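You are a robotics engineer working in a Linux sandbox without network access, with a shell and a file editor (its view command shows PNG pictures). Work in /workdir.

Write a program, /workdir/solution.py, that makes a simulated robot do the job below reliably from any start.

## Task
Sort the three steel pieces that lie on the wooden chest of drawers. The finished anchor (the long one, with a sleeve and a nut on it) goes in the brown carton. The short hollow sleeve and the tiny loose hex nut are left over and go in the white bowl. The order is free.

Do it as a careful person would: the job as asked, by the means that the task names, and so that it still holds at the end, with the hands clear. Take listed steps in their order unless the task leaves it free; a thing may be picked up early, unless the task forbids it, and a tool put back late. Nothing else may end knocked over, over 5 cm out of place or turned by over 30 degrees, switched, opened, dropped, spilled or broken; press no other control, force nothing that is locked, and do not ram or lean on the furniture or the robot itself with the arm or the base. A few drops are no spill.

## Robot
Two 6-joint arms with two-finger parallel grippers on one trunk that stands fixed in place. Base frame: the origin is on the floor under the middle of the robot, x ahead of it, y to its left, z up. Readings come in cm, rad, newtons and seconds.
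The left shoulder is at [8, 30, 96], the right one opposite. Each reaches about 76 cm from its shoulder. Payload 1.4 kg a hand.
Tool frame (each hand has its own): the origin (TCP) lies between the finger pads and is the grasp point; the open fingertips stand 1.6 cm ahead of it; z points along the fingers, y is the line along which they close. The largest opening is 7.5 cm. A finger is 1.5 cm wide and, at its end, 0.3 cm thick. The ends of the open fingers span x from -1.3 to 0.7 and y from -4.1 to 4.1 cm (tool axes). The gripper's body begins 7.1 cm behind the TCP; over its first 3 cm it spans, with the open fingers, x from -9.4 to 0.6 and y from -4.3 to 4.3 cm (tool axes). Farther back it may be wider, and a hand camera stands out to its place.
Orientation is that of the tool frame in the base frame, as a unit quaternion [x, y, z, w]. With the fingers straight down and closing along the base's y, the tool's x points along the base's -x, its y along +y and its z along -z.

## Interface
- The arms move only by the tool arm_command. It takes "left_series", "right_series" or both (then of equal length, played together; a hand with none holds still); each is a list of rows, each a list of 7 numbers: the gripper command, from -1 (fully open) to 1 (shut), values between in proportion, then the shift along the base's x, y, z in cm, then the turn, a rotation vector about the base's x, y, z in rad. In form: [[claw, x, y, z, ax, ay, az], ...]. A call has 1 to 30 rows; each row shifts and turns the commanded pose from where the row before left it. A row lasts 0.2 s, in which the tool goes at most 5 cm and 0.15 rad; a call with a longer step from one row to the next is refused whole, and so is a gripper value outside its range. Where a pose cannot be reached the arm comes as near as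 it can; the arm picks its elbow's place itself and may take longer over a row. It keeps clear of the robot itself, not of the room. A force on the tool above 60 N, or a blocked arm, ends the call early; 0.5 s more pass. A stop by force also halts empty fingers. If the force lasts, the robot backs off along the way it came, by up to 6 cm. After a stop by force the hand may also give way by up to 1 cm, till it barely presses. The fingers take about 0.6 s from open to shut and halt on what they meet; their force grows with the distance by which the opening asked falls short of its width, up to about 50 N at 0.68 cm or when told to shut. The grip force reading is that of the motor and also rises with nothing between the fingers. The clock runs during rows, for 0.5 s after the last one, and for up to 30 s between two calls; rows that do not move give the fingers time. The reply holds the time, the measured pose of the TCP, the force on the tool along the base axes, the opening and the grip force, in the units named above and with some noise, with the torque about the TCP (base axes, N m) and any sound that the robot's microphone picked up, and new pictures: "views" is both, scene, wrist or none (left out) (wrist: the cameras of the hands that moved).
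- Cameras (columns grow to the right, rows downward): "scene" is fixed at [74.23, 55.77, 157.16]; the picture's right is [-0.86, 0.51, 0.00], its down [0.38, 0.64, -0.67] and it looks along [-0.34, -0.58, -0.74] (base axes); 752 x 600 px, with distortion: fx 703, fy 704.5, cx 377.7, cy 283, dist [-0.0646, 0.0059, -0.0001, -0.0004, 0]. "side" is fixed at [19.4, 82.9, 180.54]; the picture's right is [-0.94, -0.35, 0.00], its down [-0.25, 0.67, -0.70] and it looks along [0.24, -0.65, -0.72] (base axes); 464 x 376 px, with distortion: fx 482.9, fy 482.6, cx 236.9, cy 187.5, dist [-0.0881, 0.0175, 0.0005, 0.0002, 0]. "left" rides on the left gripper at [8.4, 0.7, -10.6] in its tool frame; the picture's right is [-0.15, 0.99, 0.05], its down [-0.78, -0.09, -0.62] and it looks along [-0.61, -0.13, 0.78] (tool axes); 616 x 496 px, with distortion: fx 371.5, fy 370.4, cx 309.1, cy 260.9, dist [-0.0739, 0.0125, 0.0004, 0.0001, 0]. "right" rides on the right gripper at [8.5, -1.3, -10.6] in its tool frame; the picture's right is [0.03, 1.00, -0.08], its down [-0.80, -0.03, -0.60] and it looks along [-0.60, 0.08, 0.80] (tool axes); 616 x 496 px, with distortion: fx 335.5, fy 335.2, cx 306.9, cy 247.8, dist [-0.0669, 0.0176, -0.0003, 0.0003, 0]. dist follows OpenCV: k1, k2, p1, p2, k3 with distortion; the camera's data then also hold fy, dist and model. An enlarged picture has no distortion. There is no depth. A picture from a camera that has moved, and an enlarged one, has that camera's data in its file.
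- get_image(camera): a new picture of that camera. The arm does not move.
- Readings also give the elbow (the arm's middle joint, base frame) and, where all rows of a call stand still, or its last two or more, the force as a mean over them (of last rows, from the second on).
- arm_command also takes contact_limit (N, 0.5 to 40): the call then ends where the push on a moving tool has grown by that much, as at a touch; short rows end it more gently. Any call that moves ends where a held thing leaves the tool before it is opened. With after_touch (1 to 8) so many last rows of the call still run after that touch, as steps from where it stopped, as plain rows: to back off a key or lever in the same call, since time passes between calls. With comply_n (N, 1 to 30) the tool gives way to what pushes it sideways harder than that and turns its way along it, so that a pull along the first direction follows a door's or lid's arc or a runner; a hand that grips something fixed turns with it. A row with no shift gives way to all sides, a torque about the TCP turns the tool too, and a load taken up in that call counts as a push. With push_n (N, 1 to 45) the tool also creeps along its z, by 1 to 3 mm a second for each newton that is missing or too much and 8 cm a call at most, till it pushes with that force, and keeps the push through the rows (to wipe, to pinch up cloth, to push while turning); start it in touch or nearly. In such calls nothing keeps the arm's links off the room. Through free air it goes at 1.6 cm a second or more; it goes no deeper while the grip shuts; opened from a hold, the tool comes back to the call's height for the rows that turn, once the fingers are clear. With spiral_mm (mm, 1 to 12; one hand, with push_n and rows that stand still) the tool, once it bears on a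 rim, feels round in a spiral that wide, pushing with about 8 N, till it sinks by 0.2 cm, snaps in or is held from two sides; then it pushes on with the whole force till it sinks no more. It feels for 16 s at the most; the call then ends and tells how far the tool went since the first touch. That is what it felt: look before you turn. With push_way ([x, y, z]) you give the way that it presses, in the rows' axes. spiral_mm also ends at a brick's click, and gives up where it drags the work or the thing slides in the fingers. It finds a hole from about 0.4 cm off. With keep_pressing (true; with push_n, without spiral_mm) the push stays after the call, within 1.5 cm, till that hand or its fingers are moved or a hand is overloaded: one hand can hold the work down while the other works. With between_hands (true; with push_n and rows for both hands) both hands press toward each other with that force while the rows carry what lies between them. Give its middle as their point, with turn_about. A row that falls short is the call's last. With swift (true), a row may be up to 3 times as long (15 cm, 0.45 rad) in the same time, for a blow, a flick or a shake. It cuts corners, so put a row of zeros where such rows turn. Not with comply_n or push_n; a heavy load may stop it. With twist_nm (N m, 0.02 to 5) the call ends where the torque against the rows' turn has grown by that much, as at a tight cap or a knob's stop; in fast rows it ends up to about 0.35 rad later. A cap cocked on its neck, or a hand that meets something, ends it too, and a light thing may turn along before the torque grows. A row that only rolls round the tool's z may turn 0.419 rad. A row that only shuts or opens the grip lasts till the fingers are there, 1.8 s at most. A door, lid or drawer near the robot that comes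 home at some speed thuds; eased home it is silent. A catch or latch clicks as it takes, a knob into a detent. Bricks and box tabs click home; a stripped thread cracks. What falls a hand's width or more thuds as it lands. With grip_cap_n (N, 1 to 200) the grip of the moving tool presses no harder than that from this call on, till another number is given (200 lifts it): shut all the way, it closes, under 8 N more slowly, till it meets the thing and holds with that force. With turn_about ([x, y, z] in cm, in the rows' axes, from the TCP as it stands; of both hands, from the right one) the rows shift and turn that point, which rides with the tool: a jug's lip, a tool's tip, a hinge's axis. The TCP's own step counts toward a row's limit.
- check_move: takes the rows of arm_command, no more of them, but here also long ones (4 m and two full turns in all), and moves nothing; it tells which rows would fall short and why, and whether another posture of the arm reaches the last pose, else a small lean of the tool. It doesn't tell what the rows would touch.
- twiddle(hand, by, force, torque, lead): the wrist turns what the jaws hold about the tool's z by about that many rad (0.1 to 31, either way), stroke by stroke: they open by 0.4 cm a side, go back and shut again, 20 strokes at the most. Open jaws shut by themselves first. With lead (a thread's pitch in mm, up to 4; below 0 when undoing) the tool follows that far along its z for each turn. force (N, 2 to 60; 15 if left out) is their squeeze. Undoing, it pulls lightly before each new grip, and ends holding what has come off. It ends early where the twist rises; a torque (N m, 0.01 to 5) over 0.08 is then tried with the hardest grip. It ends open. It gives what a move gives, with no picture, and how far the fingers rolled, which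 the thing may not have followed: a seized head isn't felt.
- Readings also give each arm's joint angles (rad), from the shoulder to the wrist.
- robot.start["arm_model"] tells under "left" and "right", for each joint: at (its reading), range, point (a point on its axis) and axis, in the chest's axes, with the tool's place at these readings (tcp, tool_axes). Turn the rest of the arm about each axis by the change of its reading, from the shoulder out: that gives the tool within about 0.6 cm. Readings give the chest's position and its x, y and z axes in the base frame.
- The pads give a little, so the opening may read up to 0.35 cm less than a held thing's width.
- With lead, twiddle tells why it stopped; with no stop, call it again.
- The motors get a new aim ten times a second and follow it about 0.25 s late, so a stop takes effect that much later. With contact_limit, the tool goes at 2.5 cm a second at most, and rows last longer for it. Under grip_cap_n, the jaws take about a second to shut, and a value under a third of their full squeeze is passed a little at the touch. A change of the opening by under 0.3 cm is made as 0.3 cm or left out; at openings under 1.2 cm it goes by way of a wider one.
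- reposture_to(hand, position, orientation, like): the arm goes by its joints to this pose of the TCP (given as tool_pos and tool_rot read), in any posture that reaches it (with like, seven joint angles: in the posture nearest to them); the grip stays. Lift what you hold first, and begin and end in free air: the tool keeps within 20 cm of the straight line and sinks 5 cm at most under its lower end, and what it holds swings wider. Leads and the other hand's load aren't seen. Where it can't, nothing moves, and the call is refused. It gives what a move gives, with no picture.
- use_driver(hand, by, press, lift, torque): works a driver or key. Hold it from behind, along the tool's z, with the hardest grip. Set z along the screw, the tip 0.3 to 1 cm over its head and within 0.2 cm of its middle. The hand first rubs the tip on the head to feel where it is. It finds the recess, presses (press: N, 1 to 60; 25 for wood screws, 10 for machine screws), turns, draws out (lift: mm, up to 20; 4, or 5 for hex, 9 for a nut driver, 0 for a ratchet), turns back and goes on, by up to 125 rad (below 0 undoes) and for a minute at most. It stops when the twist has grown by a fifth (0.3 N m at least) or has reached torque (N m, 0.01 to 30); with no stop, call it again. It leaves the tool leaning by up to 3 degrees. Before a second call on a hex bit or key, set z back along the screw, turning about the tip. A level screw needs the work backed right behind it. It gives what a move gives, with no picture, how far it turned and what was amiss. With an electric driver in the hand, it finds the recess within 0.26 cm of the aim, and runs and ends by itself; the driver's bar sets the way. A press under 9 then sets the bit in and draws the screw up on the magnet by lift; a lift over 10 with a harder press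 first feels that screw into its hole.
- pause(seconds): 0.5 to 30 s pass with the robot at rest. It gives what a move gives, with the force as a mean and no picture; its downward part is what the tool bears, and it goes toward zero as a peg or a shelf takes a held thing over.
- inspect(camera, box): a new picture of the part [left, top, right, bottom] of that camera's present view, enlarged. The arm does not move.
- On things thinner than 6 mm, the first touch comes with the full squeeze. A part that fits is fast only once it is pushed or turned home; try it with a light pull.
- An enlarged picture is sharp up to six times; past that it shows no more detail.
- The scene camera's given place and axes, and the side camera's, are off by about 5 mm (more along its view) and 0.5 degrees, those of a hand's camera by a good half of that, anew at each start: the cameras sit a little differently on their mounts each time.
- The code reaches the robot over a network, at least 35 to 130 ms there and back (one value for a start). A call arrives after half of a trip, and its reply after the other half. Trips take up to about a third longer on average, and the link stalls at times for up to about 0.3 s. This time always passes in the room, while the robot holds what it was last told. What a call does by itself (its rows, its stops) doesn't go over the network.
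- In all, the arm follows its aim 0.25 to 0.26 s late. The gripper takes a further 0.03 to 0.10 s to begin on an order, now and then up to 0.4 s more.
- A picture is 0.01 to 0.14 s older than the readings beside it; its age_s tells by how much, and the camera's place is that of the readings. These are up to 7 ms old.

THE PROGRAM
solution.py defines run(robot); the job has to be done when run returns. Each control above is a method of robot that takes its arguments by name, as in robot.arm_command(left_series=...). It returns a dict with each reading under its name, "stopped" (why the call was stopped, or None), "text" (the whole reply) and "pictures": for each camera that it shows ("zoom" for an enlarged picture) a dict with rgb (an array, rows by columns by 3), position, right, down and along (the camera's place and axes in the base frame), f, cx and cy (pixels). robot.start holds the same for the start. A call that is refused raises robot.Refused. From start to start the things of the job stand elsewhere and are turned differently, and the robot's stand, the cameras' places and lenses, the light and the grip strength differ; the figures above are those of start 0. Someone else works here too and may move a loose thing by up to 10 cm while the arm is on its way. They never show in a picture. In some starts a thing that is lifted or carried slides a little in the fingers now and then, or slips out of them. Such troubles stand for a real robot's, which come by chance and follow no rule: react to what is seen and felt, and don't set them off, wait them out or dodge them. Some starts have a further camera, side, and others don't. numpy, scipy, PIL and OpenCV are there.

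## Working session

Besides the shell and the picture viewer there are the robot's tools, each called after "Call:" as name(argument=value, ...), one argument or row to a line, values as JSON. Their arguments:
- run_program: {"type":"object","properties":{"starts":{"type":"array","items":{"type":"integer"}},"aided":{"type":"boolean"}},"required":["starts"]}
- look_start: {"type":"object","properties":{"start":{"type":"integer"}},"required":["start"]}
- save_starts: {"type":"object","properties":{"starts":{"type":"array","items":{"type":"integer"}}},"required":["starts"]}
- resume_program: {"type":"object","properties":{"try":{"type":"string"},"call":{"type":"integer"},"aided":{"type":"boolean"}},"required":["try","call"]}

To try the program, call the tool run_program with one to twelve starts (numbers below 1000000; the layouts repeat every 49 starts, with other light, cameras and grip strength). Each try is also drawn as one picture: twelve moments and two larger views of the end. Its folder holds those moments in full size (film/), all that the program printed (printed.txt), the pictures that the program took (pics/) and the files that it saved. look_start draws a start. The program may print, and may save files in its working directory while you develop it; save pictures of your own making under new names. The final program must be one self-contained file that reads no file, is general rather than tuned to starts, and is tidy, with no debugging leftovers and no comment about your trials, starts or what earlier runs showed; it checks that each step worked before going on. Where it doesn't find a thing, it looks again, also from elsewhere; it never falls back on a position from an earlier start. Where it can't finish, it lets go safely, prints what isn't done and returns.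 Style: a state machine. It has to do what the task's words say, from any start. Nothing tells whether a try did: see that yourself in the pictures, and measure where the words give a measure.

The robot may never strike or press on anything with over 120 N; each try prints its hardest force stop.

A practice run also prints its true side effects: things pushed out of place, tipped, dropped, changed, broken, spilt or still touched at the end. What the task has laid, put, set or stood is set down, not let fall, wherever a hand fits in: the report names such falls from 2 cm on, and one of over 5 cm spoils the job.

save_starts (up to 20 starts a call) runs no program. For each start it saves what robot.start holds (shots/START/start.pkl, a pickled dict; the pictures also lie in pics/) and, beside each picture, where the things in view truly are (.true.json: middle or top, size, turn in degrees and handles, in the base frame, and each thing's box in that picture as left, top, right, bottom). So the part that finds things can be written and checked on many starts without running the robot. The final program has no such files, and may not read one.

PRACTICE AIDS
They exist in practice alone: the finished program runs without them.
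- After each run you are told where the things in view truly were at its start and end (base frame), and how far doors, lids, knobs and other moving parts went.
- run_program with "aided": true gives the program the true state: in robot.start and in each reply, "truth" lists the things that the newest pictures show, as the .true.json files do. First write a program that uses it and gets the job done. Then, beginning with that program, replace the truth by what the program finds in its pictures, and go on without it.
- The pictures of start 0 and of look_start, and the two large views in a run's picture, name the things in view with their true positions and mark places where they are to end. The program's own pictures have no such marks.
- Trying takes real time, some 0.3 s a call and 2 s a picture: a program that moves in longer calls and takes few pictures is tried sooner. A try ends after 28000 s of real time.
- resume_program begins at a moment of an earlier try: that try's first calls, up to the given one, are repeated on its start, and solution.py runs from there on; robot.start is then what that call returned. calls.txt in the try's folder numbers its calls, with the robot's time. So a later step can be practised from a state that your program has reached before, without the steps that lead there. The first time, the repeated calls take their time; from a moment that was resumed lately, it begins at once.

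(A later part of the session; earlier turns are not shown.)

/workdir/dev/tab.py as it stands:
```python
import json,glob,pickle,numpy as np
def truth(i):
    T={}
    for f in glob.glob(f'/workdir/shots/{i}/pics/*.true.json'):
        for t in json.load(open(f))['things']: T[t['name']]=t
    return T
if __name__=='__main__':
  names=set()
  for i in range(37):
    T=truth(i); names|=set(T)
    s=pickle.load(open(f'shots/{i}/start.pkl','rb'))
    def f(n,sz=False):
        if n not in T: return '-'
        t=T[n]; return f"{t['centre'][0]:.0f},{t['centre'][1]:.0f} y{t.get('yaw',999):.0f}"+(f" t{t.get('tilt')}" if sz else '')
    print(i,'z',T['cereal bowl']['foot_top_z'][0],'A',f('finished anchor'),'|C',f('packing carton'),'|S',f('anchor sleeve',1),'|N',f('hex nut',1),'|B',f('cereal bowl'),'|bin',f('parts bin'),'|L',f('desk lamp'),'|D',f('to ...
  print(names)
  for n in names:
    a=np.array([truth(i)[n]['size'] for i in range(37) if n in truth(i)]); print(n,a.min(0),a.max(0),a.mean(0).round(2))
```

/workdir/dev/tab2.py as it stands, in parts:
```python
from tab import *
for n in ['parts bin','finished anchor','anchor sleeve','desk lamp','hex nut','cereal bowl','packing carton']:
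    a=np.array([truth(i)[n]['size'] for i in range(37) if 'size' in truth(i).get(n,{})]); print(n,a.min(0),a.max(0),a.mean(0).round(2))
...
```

View /workdir/runs/003_start0/film.png

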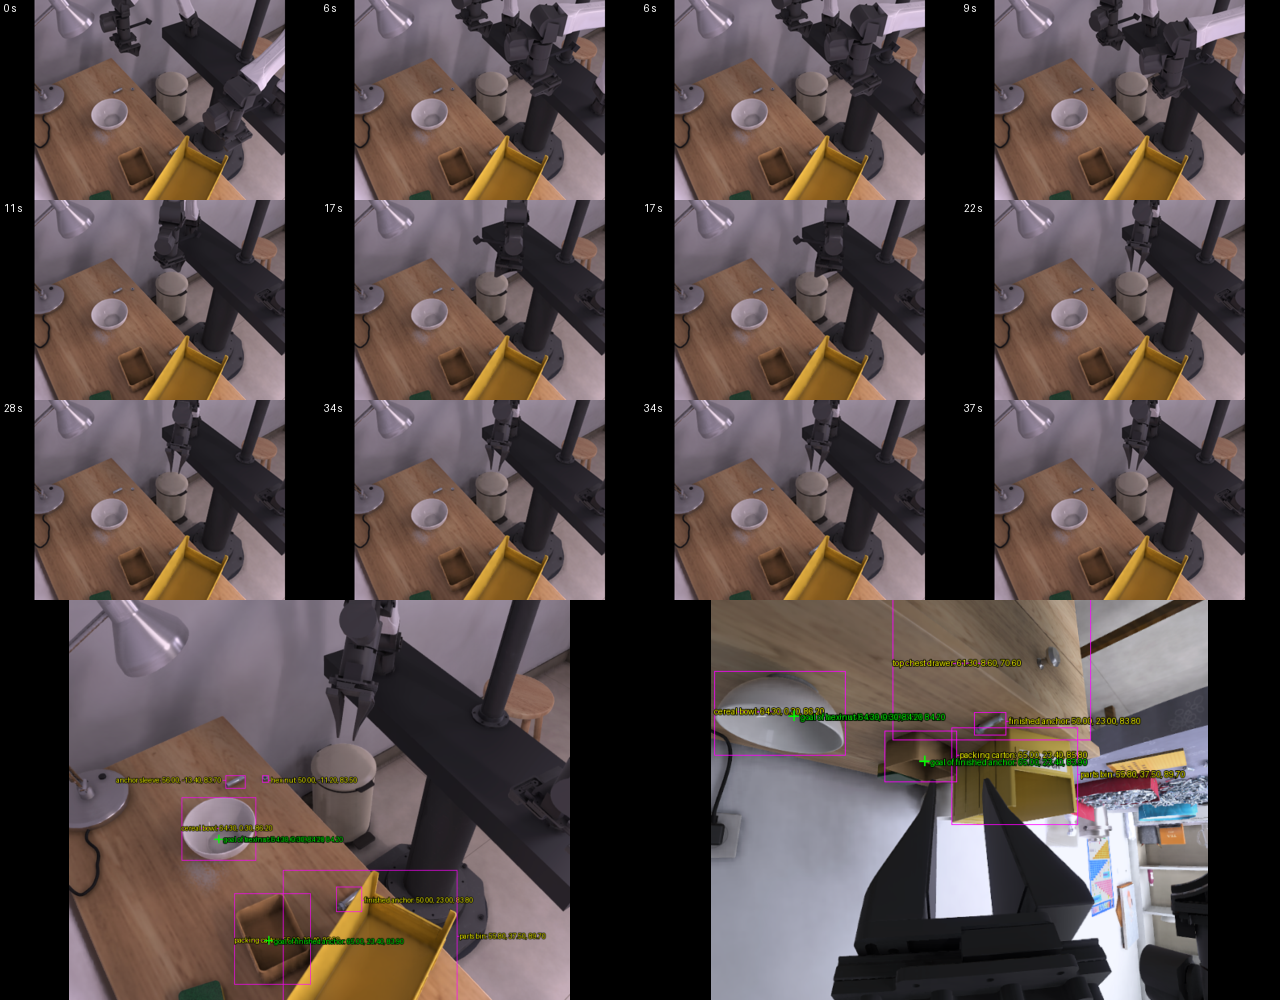

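```bash
cd /workdir; cat > dev/grid.py <<'E'
import sys,cv2,numpy as np
def grid(ims,cols=3,w=620,labels=None,out='/workdir/dev/m.png'):
    o=[];h=int(w*0.8)
    for i,im in enumerate(ims):
        s=min(w/im.shape[1],h/im.shape[0]); im=cv2.resize(im,None,fx=s,fy=s,interpolation=cv2.INTER_AREA if s<1 else cv2.INTER_CUBIC)[:h,:w]
        if im.ndim==2: im=np.dstack([im]*3)
        c=np.zeros((h,w,3),np.uint8); c[:im.shape[0],:im.shape[1]]=im
        if labels: cv2.putText(c,str(labels[i]),(4,16),0,0.5,(0,0,255),1,cv2.LINE_AA)
        o.append(c)
    while len(o)%cols: o.append(o[0]*0)
    cv2.imwrite(out,np.vstack([np.hstack(o[i:i+cols]) for i in range(0,len(o),cols)]))
if __name__=='__main__':
    fs=sys.argv[3:]
    g=(255*(np.arange(256)/255)**0.7).astype(np.uint8)
    grid([g[cv2.imread(f)] for f in fs],int(sys.argv[1]),int(sys.argv[2]),[f.split('/')[-1] for f in fs])
E
cd runs/003_start0/pics; python3 /workdir/dev/grid.py 3 620 004_right.png 005_right.png 006_right.png 006_left.png 008_zoom.png 011_zoom.png 014_zoom.png 017_zoom.png 004_left.png; cat ../calls.txt | cut -c1-200 | head -8
```

```text
1 2.0 s arm_command
2 3.0 s arm_command
3 4.0 s arm_command
4 6.0 s arm_command
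5 7.0 s arm_command
6 9.2 s arm_command
7 11.5 s arm_command
8 11.6 s inspect
```

View /workdir/dev/m.png

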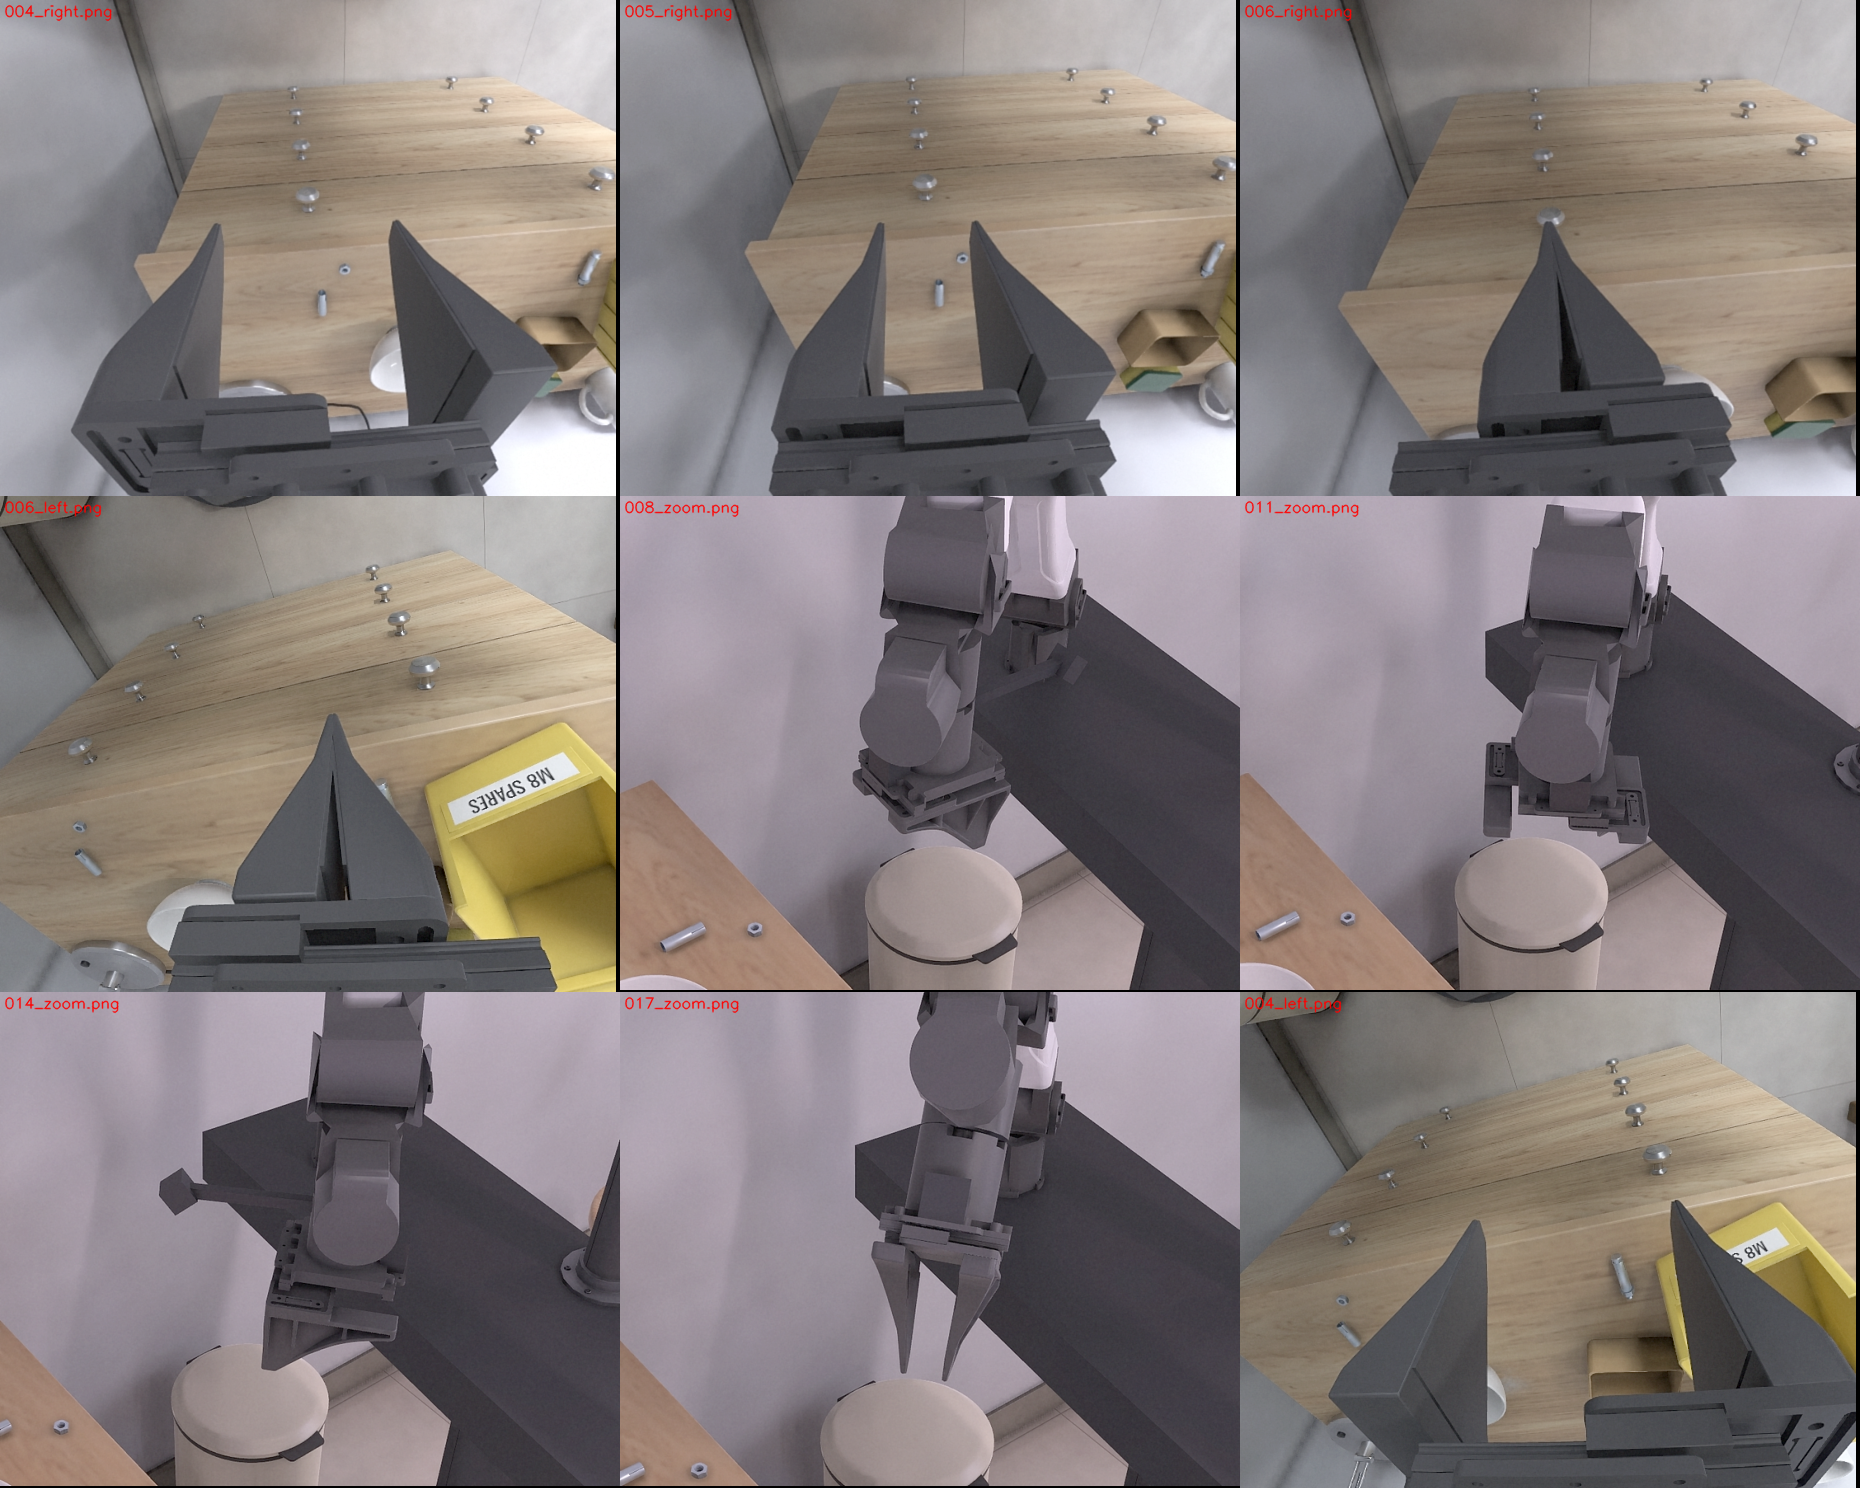

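```bash
cd /workdir; cat > dev/lib.py <<'E'
import numpy as np, cv2, pickle
from scipy.spatial.transform import Rotation as Rot
from grid import grid
from tab import truth
class Cam:
    def __init__(s,p):
        s.rgb=p['rgb']; s.pos=np.array(p['position'],float)
        u,_,vt=np.linalg.svd(np.array([p['right'],p['down'],p['along']],float).T); s.R=u@vt
        s.K=np.array([[p['f'],0,p['cx']],[0,p.get('fy',p['f']),p['cy']],[0,0,1.]]); s.d=np.array(p.get('dist',np.zeros(5)),float)
    def proj(s,P):
        q=(np.asarray(P,float)-s.pos)@s.R; z=np.maximum(q[...,2],1e-3); x=q[...,0]/z; y=q[...,1]/z
        r2=np.minimum(x*x+y*y,3); k=1+s.d[0]*r2+s.d[1]*r2*r2
        xd=x*k+2*s.d[2]*x*y+s.d[3]*(r2+2*x*x); yd=y*k+s.d[2]*(r2+2*y*y)+2*s.d[3]*x*y
        return np.stack([s.K[0,0]*xd+s.K[0,2],s.K[1,1]*yd+s.K[1,2]],-1)
    def ray(s,uv):
        uv=np.asarray(uv,float); n=cv2.undistortPoints(uv.reshape(-1,1,2),s.K,s.d).reshape(uv.shape)
        return np.concatenate([n,np.ones(uv.shape[:-1]+(1,))],-1)@s.R.T
    def hit(s,uv,z):
        r=s.ray(uv); return s.pos+r*((z-s.pos[2])/r[...,2:3])
    def ortho(s,z,x0=35,x1=85,y0=-45,y1=40,res=0.1,im=None):
        X,Y=np.meshgrid(np.arange(x1,x0,-res),np.arange(y1,y0,-res),indexing='ij')
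        uv=s.proj(np.dstack([X,Y,X*0+z])).astype(np.float32)
        return cv2.remap(s.rgb if im is None else im,uv[...,0],uv[...,1],cv2.INTER_LINEAR)
def start(i): return pickle.load(open(f'/workdir/shots/{i}/start.pkl','rb'))
E
cat > dev/o1.py <<'E'
from lib import *
L=dict(pickle.load(open('/workdir/runs/003_start0/log.pkl','rb')))
def hp(o):
    g=np.log(o.astype(np.float32).mean(2)+5); d=cv2.GaussianBlur(g,(0,0),1.5)-cv2.GaussianBlur(g,(0,0),8)
    return np.clip(128+d*2500,0,255).astype(np.uint8)
ims=[]
for p,z in [(L['e']['pictures']['scene'],83.2),(L['d']['pictures']['right'],83.2),(start(18)['pictures']['scene'],93.3),(start(5)['pictures']['scene'],84)]:
    o=Cam(p).ortho(z); ims+=[hp(o)]
cv2.imwrite('dev/m.png',np.vstack([np.hstack(ims[:2]),np.hstack(ims[2:])]))
E
python3 dev/o1.py
```

```text
(no output)
```

View /workdir/dev/m.png

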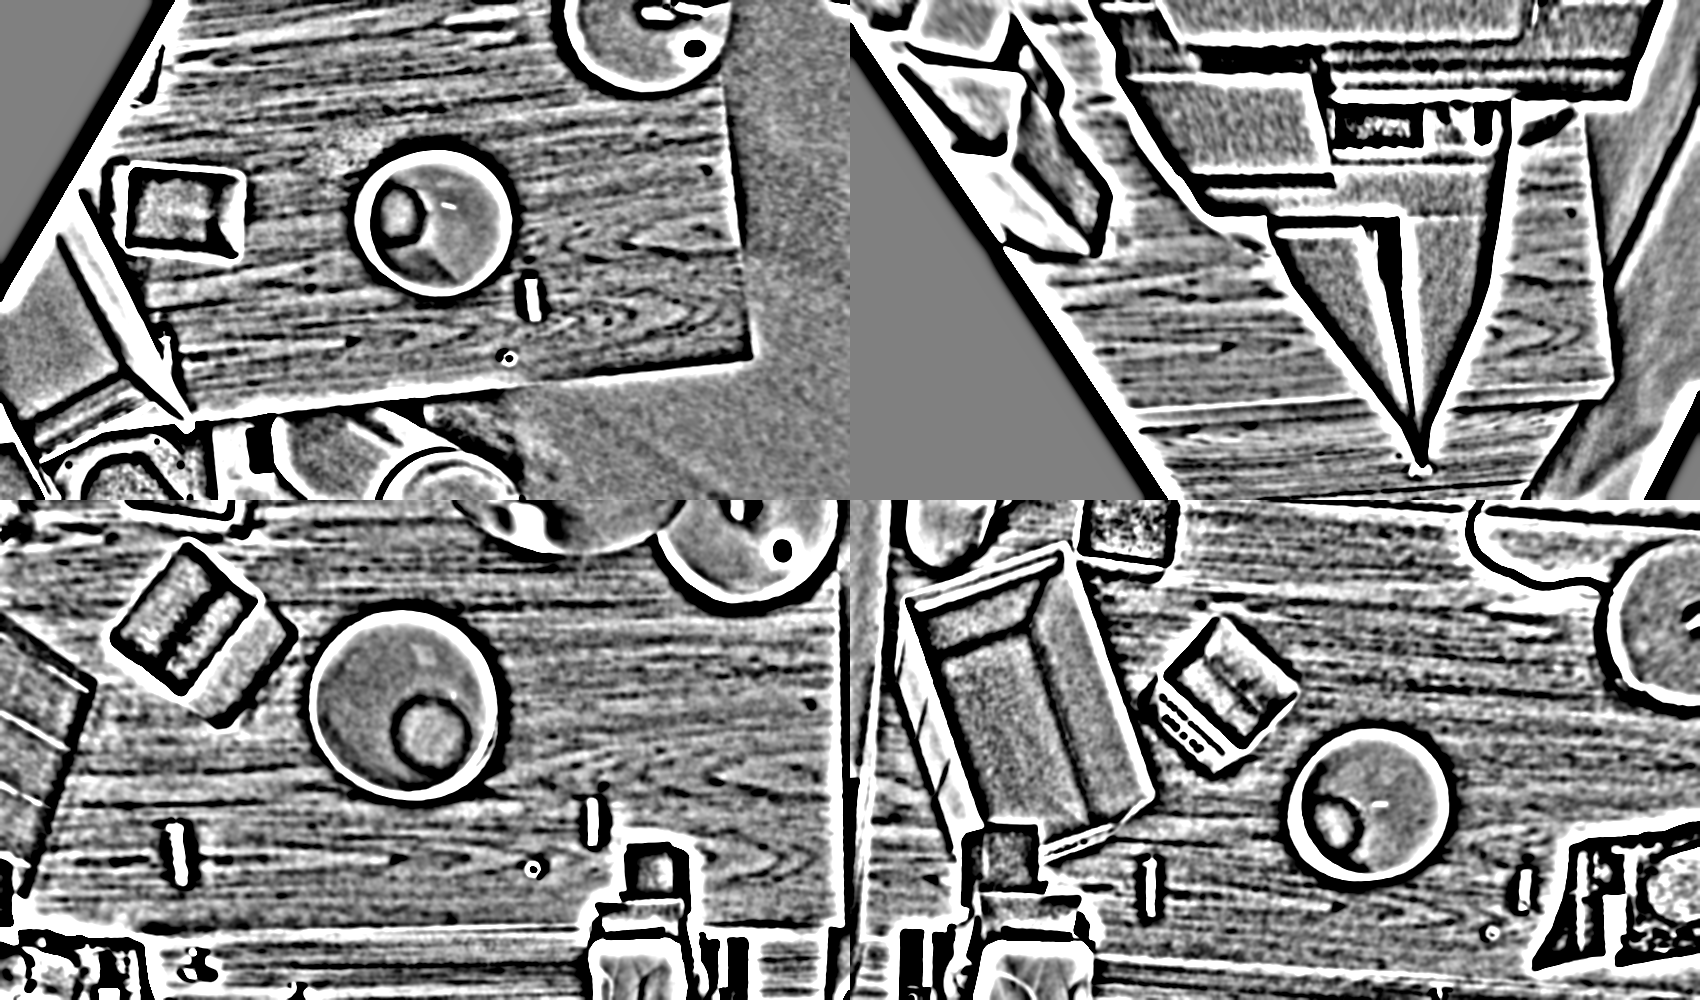

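```bash
cd /workdir; cat > dev/o2.py <<'E'
from lib import *
ims=[]
for i in (14,2):
    t=truth(i)['desk lamp']; c=np.array(t['centre']); h=t['foot_top_z'][0]; s=t['size'][2]/45
    a=np.radians(t['yaw']+90); u=-np.array([np.cos(a),np.sin(a),0]); c[2]=h
    base=c-u*(t['size'][1]-t['size'][0])/2
    cam=Cam(start(i)['pictures']['scene'])
    Z,U=np.meshgrid(np.arange(50,-5,-0.07),np.arange(-15,35,0.07),indexing='ij')
    uv=cam.proj(base+s*(U[...,None]*u+Z[...,None]*[0,0,1])).astype(np.float32)
    o=cv2.remap(cam.rgb[:,:,::-1],uv[...,0],uv[...,1],cv2.INTER_CUBIC)
    for z in range(0,50,5): cv2.line(o,(0,int((50-z)/.07)),(999,int((50-z)/.07)),(0,255,0),1); cv2.putText(o,str(z),(0,int((50-z)/.07)),0,.5,(0,0,255))
    for x in range(-10,35,5): cv2.line(o,(int((x+15)/.07),0),(int((x+15)/.07),999),(0,255,0),1); cv2.putText(o,str(x),(int((x+15)/.07),12),0,.5,(0,0,255))
    ims.append(o); d=cam.pos-base; print(d@u/s,np.cross(u,d)[2]/s,d[2]/s)
cv2.imwrite('dev/m.png',np.hstack(ims))
# chest-frame positions
for i in range(0,37):
    T=truth(i)
    if 'desk lamp' not in T or 'size' not in T['desk lamp'] or 'top chest drawer' not in T: continue
    t=T['desk lamp']; s=t['size'][2]/45; a=np.radians(t['yaw']+90); u=-np.array([np.cos(a),np.sin(a)]); base=np.array(t['centre'][:2])-u*(t['size'][1]-t['size'][0])/2
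    b=a+np.radians(20); M=np.array([[np.cos(b),np.sin(b)],[-np.sin(b),np.cos(b)]]); o=np.array(T['top chest drawer']['centre'][:2])
    print(i,round(s,3),round(t['foot_top_z'][0]/s,1),*[(M@(np.array(p[:2])-o)/s).round(1) for p in [base]+[T[n]['centre'] for n in ('anchor sleeve','finished anchor','hex nut','cereal bowl','packing carton','parts bin')]])
E
python3 dev/o2.py
```

```text
54.7605258924825 -100.71440989310226 67.98958333333334
32.271977245310886 -71.55238917131653 82.84276018099546
0 0.982 84.7 [ 20.1 -36. ] [ -7.7 -21.7] [-9.9 15.8] [-13.5 -18.8] [ 2.2 -8.7] [ 5.3 14.6] [-2.5 29.8]
2 0.982 85.7 [ 19.9 -36. ] [ -7.8 -21.6] [-9.7 15.9] [-14.1 -15.1] [ 4.7 -4.7] [ 8.8 15.5] [ 0.4 33.7]
5 0.987 85.1 [ 19.8 -36.1] [ -7.9 -21.7] [-9.8 15.7] [-12.2 -18.8] [-2.7 -2. ] [ 8.5 11.2] [ 2.7 31.6]
6 0.98 85.0 [ 19.8 -36.1] [ -7.8 -21.6] [-9.7 15.9] [-14.2 -18. ] [ 3.  -6.2] [ 1.4 17.9] [ 2.3 34.6]
8 0.953 85.3 [ 20.1 -36.1] [ -7.8 -21.8] [-9.7 15.8] [-11.  -11.4] [ 3.5 -6.4] [ 4.4 20.1] [ 2.2 34.6]
9 0.971 85.4 [ 19.7 -36.2] [ -7.9 -21.6] [-9.6 15.8] [-14.5 -16.3] [-0.6 -8.4] [ 7.9 13.1] [ 3.9 34.3]
10 0.967 85.0 [ 20.1 -36.1] [ -7.7 -21.8] [-9.8 15.8] [-13.4 -19.7] [ 7.2 -6.7] [ 7.2 16.6] [ 3.7 35.4]
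11 1.042 85.2 [ 19.8 -36. ] [ -7.8 -21.6] [-9.7 15.9] [-12.4 -20.5] [ 4.9 -5.7] [-0.4 11.7] [ 2.9 30.1]
12 0.96 84.6 [ 20.2 -36. ] [ -7.7 -21.7] [-9.9 15.7] [-13.5 -15. ] [ 2.2 -5.3] [10.5 13. ] [-0.5 33.1]
13 1.056 84.4 [ 20.2 -35.9] [ -7.6 -21.7] [-9.9 15.7] [-10.7 -14.9] [ 4.  -6.1] [ 1.7 15.7] [ 1.9 34.6]
14 0.96 85.9 [ 20.  -36.1] [ -7.7 -21.8] [-9.9 15.8] [-13.7 -14.9] [ 5.6 -8.3] [ 4.4 11.1] [ 0.  34.9]
16 1.049 85.0 [ 19.9 -36. ] [ -7.8 -21.7] [-9.8 15.8] [-13.3 -16.8] [  2.6 -10. ] [1.2 4.5] [ 1.4 33.7]
17 1.042 84.9 [ 20.2 -36. ] [ -7.7 -21.7] [-9.9 15.8] [ -9.2 -12.2] [ 1.6 -5.6] [ 3.4 13.1] [-2.4 33.3]
19 0.933 84.5 [ 20.  -35.9] [ -7.7 -21.7] [-9.8 15.7] [-13.3 -16.5] [-0.5 -3.9] [ 6.8 12.4] [-2.5 34.2]
20 0.976 84.3 [ 19.8 -36.1] [ -7.9 -21.6] [-9.6 15.8] [-15.1 -11. ] [-2.2 -7.7] [ 6.9 16.4] [-0.5 32.4]
21 0.956 84.6 [ 20.1 -36. ] [ -7.8 -21.7] [-9.8 15.8] [-12.  -15.9] [ 2.3 -3.5] [ 3.8 16.7] [ 2.1 34.5]
22 1.08 85.0 [ 20. -36.] [ -7.8 -21.7] [-9.8 15.7] [-15.8 -18.6] [ 2.2 -6.7] [ 5.9 16.1] [-1.  34.3]
23 0.958 85.1 [ 20.1 -36. ] [ -7.7 -21.8] [-9.8 15.8] [ -8.5 -16.6] [  3. -10.] [4.2 8.2] [-2.1 31.3]
24 1.049 85.4 [ 20.2 -35.9] [ -7.6 -21.8] [-10.   15.8] [-14.2 -12.4] [ 8.9 -6.1] [ 1.7 12.8] [-3.6 33.1]
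25 1.08 84.9 [ 20.  -36.1] [ -7.9 -21.8] [-9.8 15.8] [ -9.6 -13.8] [ 7.4 -7.2] [ 7.  10.7] [ 0.9 31.5]
26 0.947 85.2 [ 20.1 -35.9] [ -7.6 -21.7] [-9.9 15.8] [-11.3 -13.2] [ 9.7 -7.5] [ 5.1 15. ] [ 4.3 34.8]
27 0.971 85.4 [ 20.2 -35.9] [ -7.6 -21.8] [-9.8 15.7] [-11.5 -13. ] [ 4.1 -7.3] [ 2.8 11.2] [ 1.1 32.7]
28 1.047 84.6 [ 20.1 -36. ] [ -7.7 -21.8] [-9.8 15.7] [-13.5 -17.7] [ 0.7 -5. ] [ 7.7 20.5] [ 2.2 35.5]
29 0.984 84.9 [ 20.3 -36. ] [ -7.7 -21.8] [-9.9 15.8] [-10.5 -15.9] [  1.7 -11.8] [10.   4.5] [-0.3 33. ]
32 1.082 84.2 [ 20. -36.] [ -7.8 -21.8] [-9.8 15.8] [-12.8 -17.1] [  7.8 -10.4] [8.9 7.6] [-2.6 34.3]
33 0.984 84.0 [ 20.2 -36. ] [ -7.6 -21.8] [-9.9 15.7] [-14.1 -19.3] [-3.9 -4. ] [ 5.5 10.1] [-0.6 32. ]
35 0.98 84.7 [ 19.7 -36.2] [ -8.  -21.7] [-9.7 15.9] [-15.8 -14.5] [ 2.3 -2.3] [ 7.9 13.1] [ 0.4 32.3]
```

View /workdir/dev/m.png

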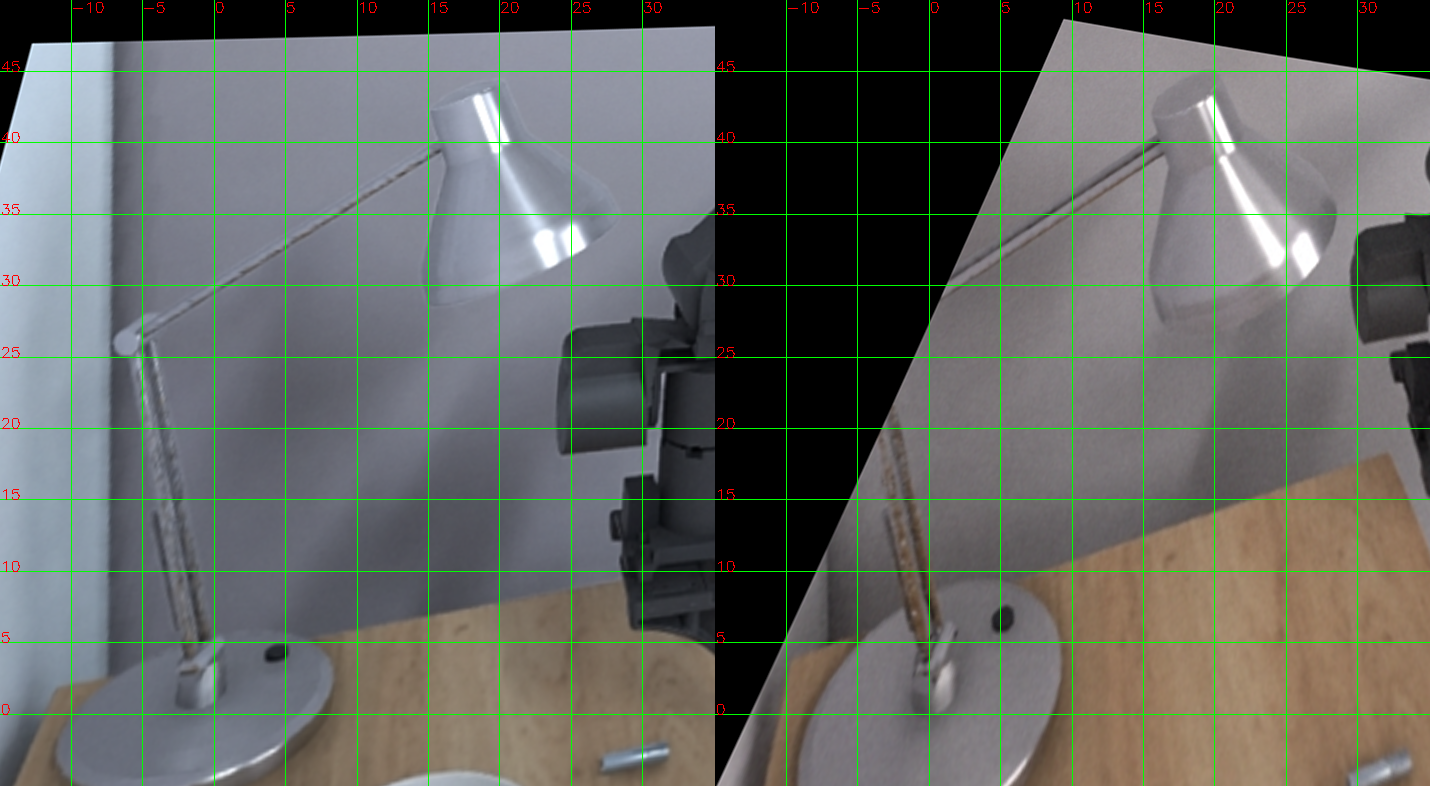

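```bash
cd /workdir; cat > dev/kin.py <<'E'
import numpy as np
from scipy.spatial.transform import Rotation

def spin(axis, angle):
    angle = np.asarray(angle, float)
    i, j = (axis + 1) % 3, (axis + 2) % 3
    m = np.zeros(angle.shape + (3, 3))
    m[..., axis, axis] = 1
    m[..., i, i] = m[..., j, j] = np.cos(angle)
    m[..., j, i] = np.sin(angle)
    m[..., i, j] = -np.sin(angle)
    return m

def attitude(heading, tilt, roll=0.0):
    return spin(2, heading) @ spin(1, np.pi - np.asarray(tilt)) @ spin(2, roll)

class Chain:
    USED = [0, 1, 3, 4, 5, 6]
    def __init__(self, start, hand):
        model = start["arm_model"][hand]
        chest = np.array(start["chest position"])
        point = np.array(model["point"])[self.USED] + chest
        axis = np.array(model["axis"])[self.USED]
        tcp, rot = np.array(model["tcp"]) + chest, np.array(model["tool_axes"]).T
        self.base = np.array([*point[0, :2], point[1, 2]])
        self.offset = np.linalg.norm(point[1] - self.base)
        self.links = np.array([np.linalg.norm(point[2] - point[1]), np.linalg.norm(point[3] - point[2]),
                               np.linalg.norm(np.cross(point[4] - point[3], axis[4]))])
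        wrist = point[5] + axis[5] * ((point[4] - point[5]) @ axis[5])
        self.tool = (tcp - wrist) @ rot
        self.zero = self.inverse(tcp, rot)
        plane = spin(2, self.zero[0]) @ spin(1, self.zero[1:4].sum())
        own = np.array([[0, 0, 1], plane[:, 1], plane[:, 1], plane[:, 1], plane[:, 0], rot[:, 2]])
        self.sign = np.sign((own * axis).sum(1))
        self.at = np.array(model["at"])[self.USED]
        ends = np.array([self.angles(r) for r in np.array(model["range"]).T])
        self.low, self.high = ends.min(0), ends.max(0)
    def angles(self, reading):
        return self.zero + self.sign * (np.array(reading)[self.USED] - self.at)
    def inverse(self, pos, rot):
        w = pos - rot @ self.tool - self.base
        turn = np.arctan2(w[..., 1], w[..., 0])
        m = spin(2, -turn) @ rot
        pitch = np.arctan2(m[..., 0, 2], m[..., 2, 2]) % (2 * np.pi)
        a, b, c = self.links
        out = np.hypot(w[..., 0], w[..., 1]) - self.offset - c * np.sin(pitch)
        up = w[..., 2] - c * np.cos(pitch)
        elbow = np.arccos(np.clip((out ** 2 + up ** 2 - a * a - b * b) / (2 * a * b), -1, 1))
        shoulder = np.arctan2(out, up) - np.arctan2(b * np.sin(elbow), a + b * np.cos(elbow))
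        return np.stack([turn, shoulder, elbow, pitch - shoulder - elbow,
                         -np.arcsin(np.clip(m[..., 1, 2], -1, 1)), np.arctan2(m[..., 1, 0], m[..., 1, 1])], -1)
    def forward(self, q):
        turn = spin(2, q[..., 0])
        p = self.base + self.offset * turn[..., 0]
        for i in range(3):
            frame = turn @ spin(1, q[..., 1:i + 2].sum(-1))
            p = p + self.links[i] * frame[..., 2]
        rot = frame @ spin(0, q[..., 4]) @ spin(2, q[..., 5])
        return p + rot @ self.tool, rot
E
cat > dev/x2.py <<'E'
import pickle
LOG=[]
class Arm:
    def __init__(s,robot,hand):
        s.robot,s.hand=robot,hand; s.ch=Chain(robot.start,hand); s.read(robot.start); s.cmd=s.q.copy(); s.grip=-1
    def read(s,r):
        s.r=r; s.q=s.ch.angles(r[s.hand+'_joint angles']); s.pos=np.array(r[s.hand+'_tool_pos'])
    def go(s,q,tag,views='none',width=None,step=2.5,**kw):
        if width is not None: s.grip=1-2*width/7.5
        if (q<s.ch.low).any() or (q>s.ch.high).any() or q[2]<0.15: print('LIMIT',tag,q); return
        P,R=s.ch.forward(np.linspace(s.cmd,q,20))
        L=np.linalg.norm(np.diff(P,axis=0),axis=1).sum(); A=Rotation.from_matrix(R[1:]@R[:-1].transpose(0,2,1)).magnitude().sum()
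        n=min(29,int(max(L/step,A/0.1))+1)
        P,R=s.ch.forward(np.linspace(s.cmd,q,n+1))
        rows=np.c_[[s.grip]*n,np.diff(P,axis=0),Rotation.from_matrix(R[1:]@R[:-1].transpose(0,2,1)).as_rotvec()].tolist()+[[s.grip,0,0,0,0,0,0]]
        r=s.robot.arm_command(**{s.hand+'_series':rows},views=views,**kw); s.cmd=q.copy(); s.read(r)
        LOG.append(dict(tag=tag,hand=s.hand,cmd=q.copy(),q=s.q.copy(),r=r))
        print(tag,s.hand,r['stopped'],[k for k in r if 'reach' in k],'lag',(1000*(q-s.q)).round(),'cmd',P[-1].round(2),'pos',s.pos,'F',r[s.hand+'_ft_force'],'w',r[s.hand+'_grip_width'],r[s.hand+'_finger_force'])
        return r
    def to(s,p,R,tag,views='none',n=0,**kw):
        q=s.ch.inverse(np.array(p,float),R)
        r=s.go(q,tag,views if n==0 else 'none',**kw)
        for i in range(n): r=s.go(s.cmd+q-s.q,tag+'+',views if i==n-1 else 'none')
        return r
def run(robot):
    np.set_printoptions(suppress=True,linewidth=200)
    try: main(robot)
    finally: pickle.dump(LOG,open('log.pkl','wb'))
def zoom(robot,P,tag):
    p=robot.start['pictures']['scene']; q=np.array(P,float)-p['position']
    u=p['cx']+p['f']*(q@p['right'])/(q@p['along']); v=p['cy']+p['f']*(q@p['down'])/(q@p['along'])
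    box=[int(max(0,u.min())),int(max(0,v.min())),int(min(751,u.max())),int(min(599,v.max()))]
    try: LOG.append(dict(tag=tag,r=robot.inspect(camera='scene',box=box)))
    except robot.Refused as e: print(e)
def main(robot):
    LOG.append(dict(tag='start',r=robot.start))
    T={t['name']:t for t in robot.start['truth']}
    h=T['cereal bowl']['foot_top_z'][0]
    L,R=Arm(robot,'left'),Arm(robot,'right'); d=np.radians
    print(L.ch.links,L.ch.tool,L.ch.low,L.ch.high,L.ch.sign,R.ch.tool,R.ch.sign)
    L.to([L.pos[0]-2,L.pos[1],100],attitude(0,d(10)),'up'); L.to([25,30,108],attitude(0,d(15)),'park')
    R.to([25,R.pos[1],R.pos[2]],attitude(0,0),'back'); R.to([25,-30,108],attitude(0,d(15)),'park',views='both')
    for x in (36,56):
        for y in (-42,-4): zoom(robot,[[x+a,y+b,h] for a in (0,22) for b in (0,40)],'tile')
    A,S,N,B,C=[np.array(T[n]['centre']) for n in ('finished anchor','anchor sleeve','hex nut','cereal bowl','packing carton')]
    L.to([38,16,110],attitude(d(-10),d(30)),'survey','wrist')
    L.to([36,12,106],attitude(d(-35),d(20)),'survey','wrist')
    for k in (8,4,2): L.to(A+[-0.6*k,0,k+0.8],attitude(0,d(25)),'anchor','wrist',n=2,width=4)
    L.to([36,16,108],attitude(d(-10),d(25)),'survey','wrist',width=0)
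    L.to([22,38,104],attitude(0,d(15)),'park')
    R.to([36,-18,110],attitude(d(10),d(30)),'survey','wrist')
    R.to([34,-14,106],attitude(d(35),d(20)),'survey','wrist')
    for tilt in (15,30,45):
        for k in (6,3,1): R.to([N[0]-0.6*max(k-1,0),N[1],h+1.7+k],attitude(0,d(tilt)),f'nut{tilt}','wrist',n=2,width=4)
        for i in range(10):
            p,r=R.ch.forward(R.cmd); R.to(p+[0,0,-0.3],r,f'down{tilt}','wrist' if i%2 else 'none')
        zoom(robot,[R.pos+a for a in ([4,4,4],[-4,-4,-3],[4,-4,0],[-4,4,0])],'touch')
        R.to([N[0]-3,N[1],h+8],attitude(0,d(tilt)),'up')
    cam=robot.start['pictures']['scene']['position']
    p=np.array([42,-2,h+14.]); y=(cam-p)/np.linalg.norm(cam-p)
    if y[1]<0: y=-y
    z=np.array([0.8,0,-0.6]); z-=y*(y@z); z/=np.linalg.norm(z); M=np.c_[np.cross(y,z),y,z]
    R.to([38,-10,h+16],attitude(0,d(40)),'pre',width=0.3)
    R.to(p,M,'side','wrist',n=2,width=0.3)
    zoom(robot,[p+M@a for a in ([11,0,3],[-15,0,3],[11,0,-29],[-15,0,-29])],'sideview')
    zoom(robot,[p+M@a for a in ([3,0,3],[-6,0,3],[3,0,-5],[-6,0,-5])],'sideview2')
E
cat dev/kin.py dev/x2.py > solution.py
```

```text
(no output)
```

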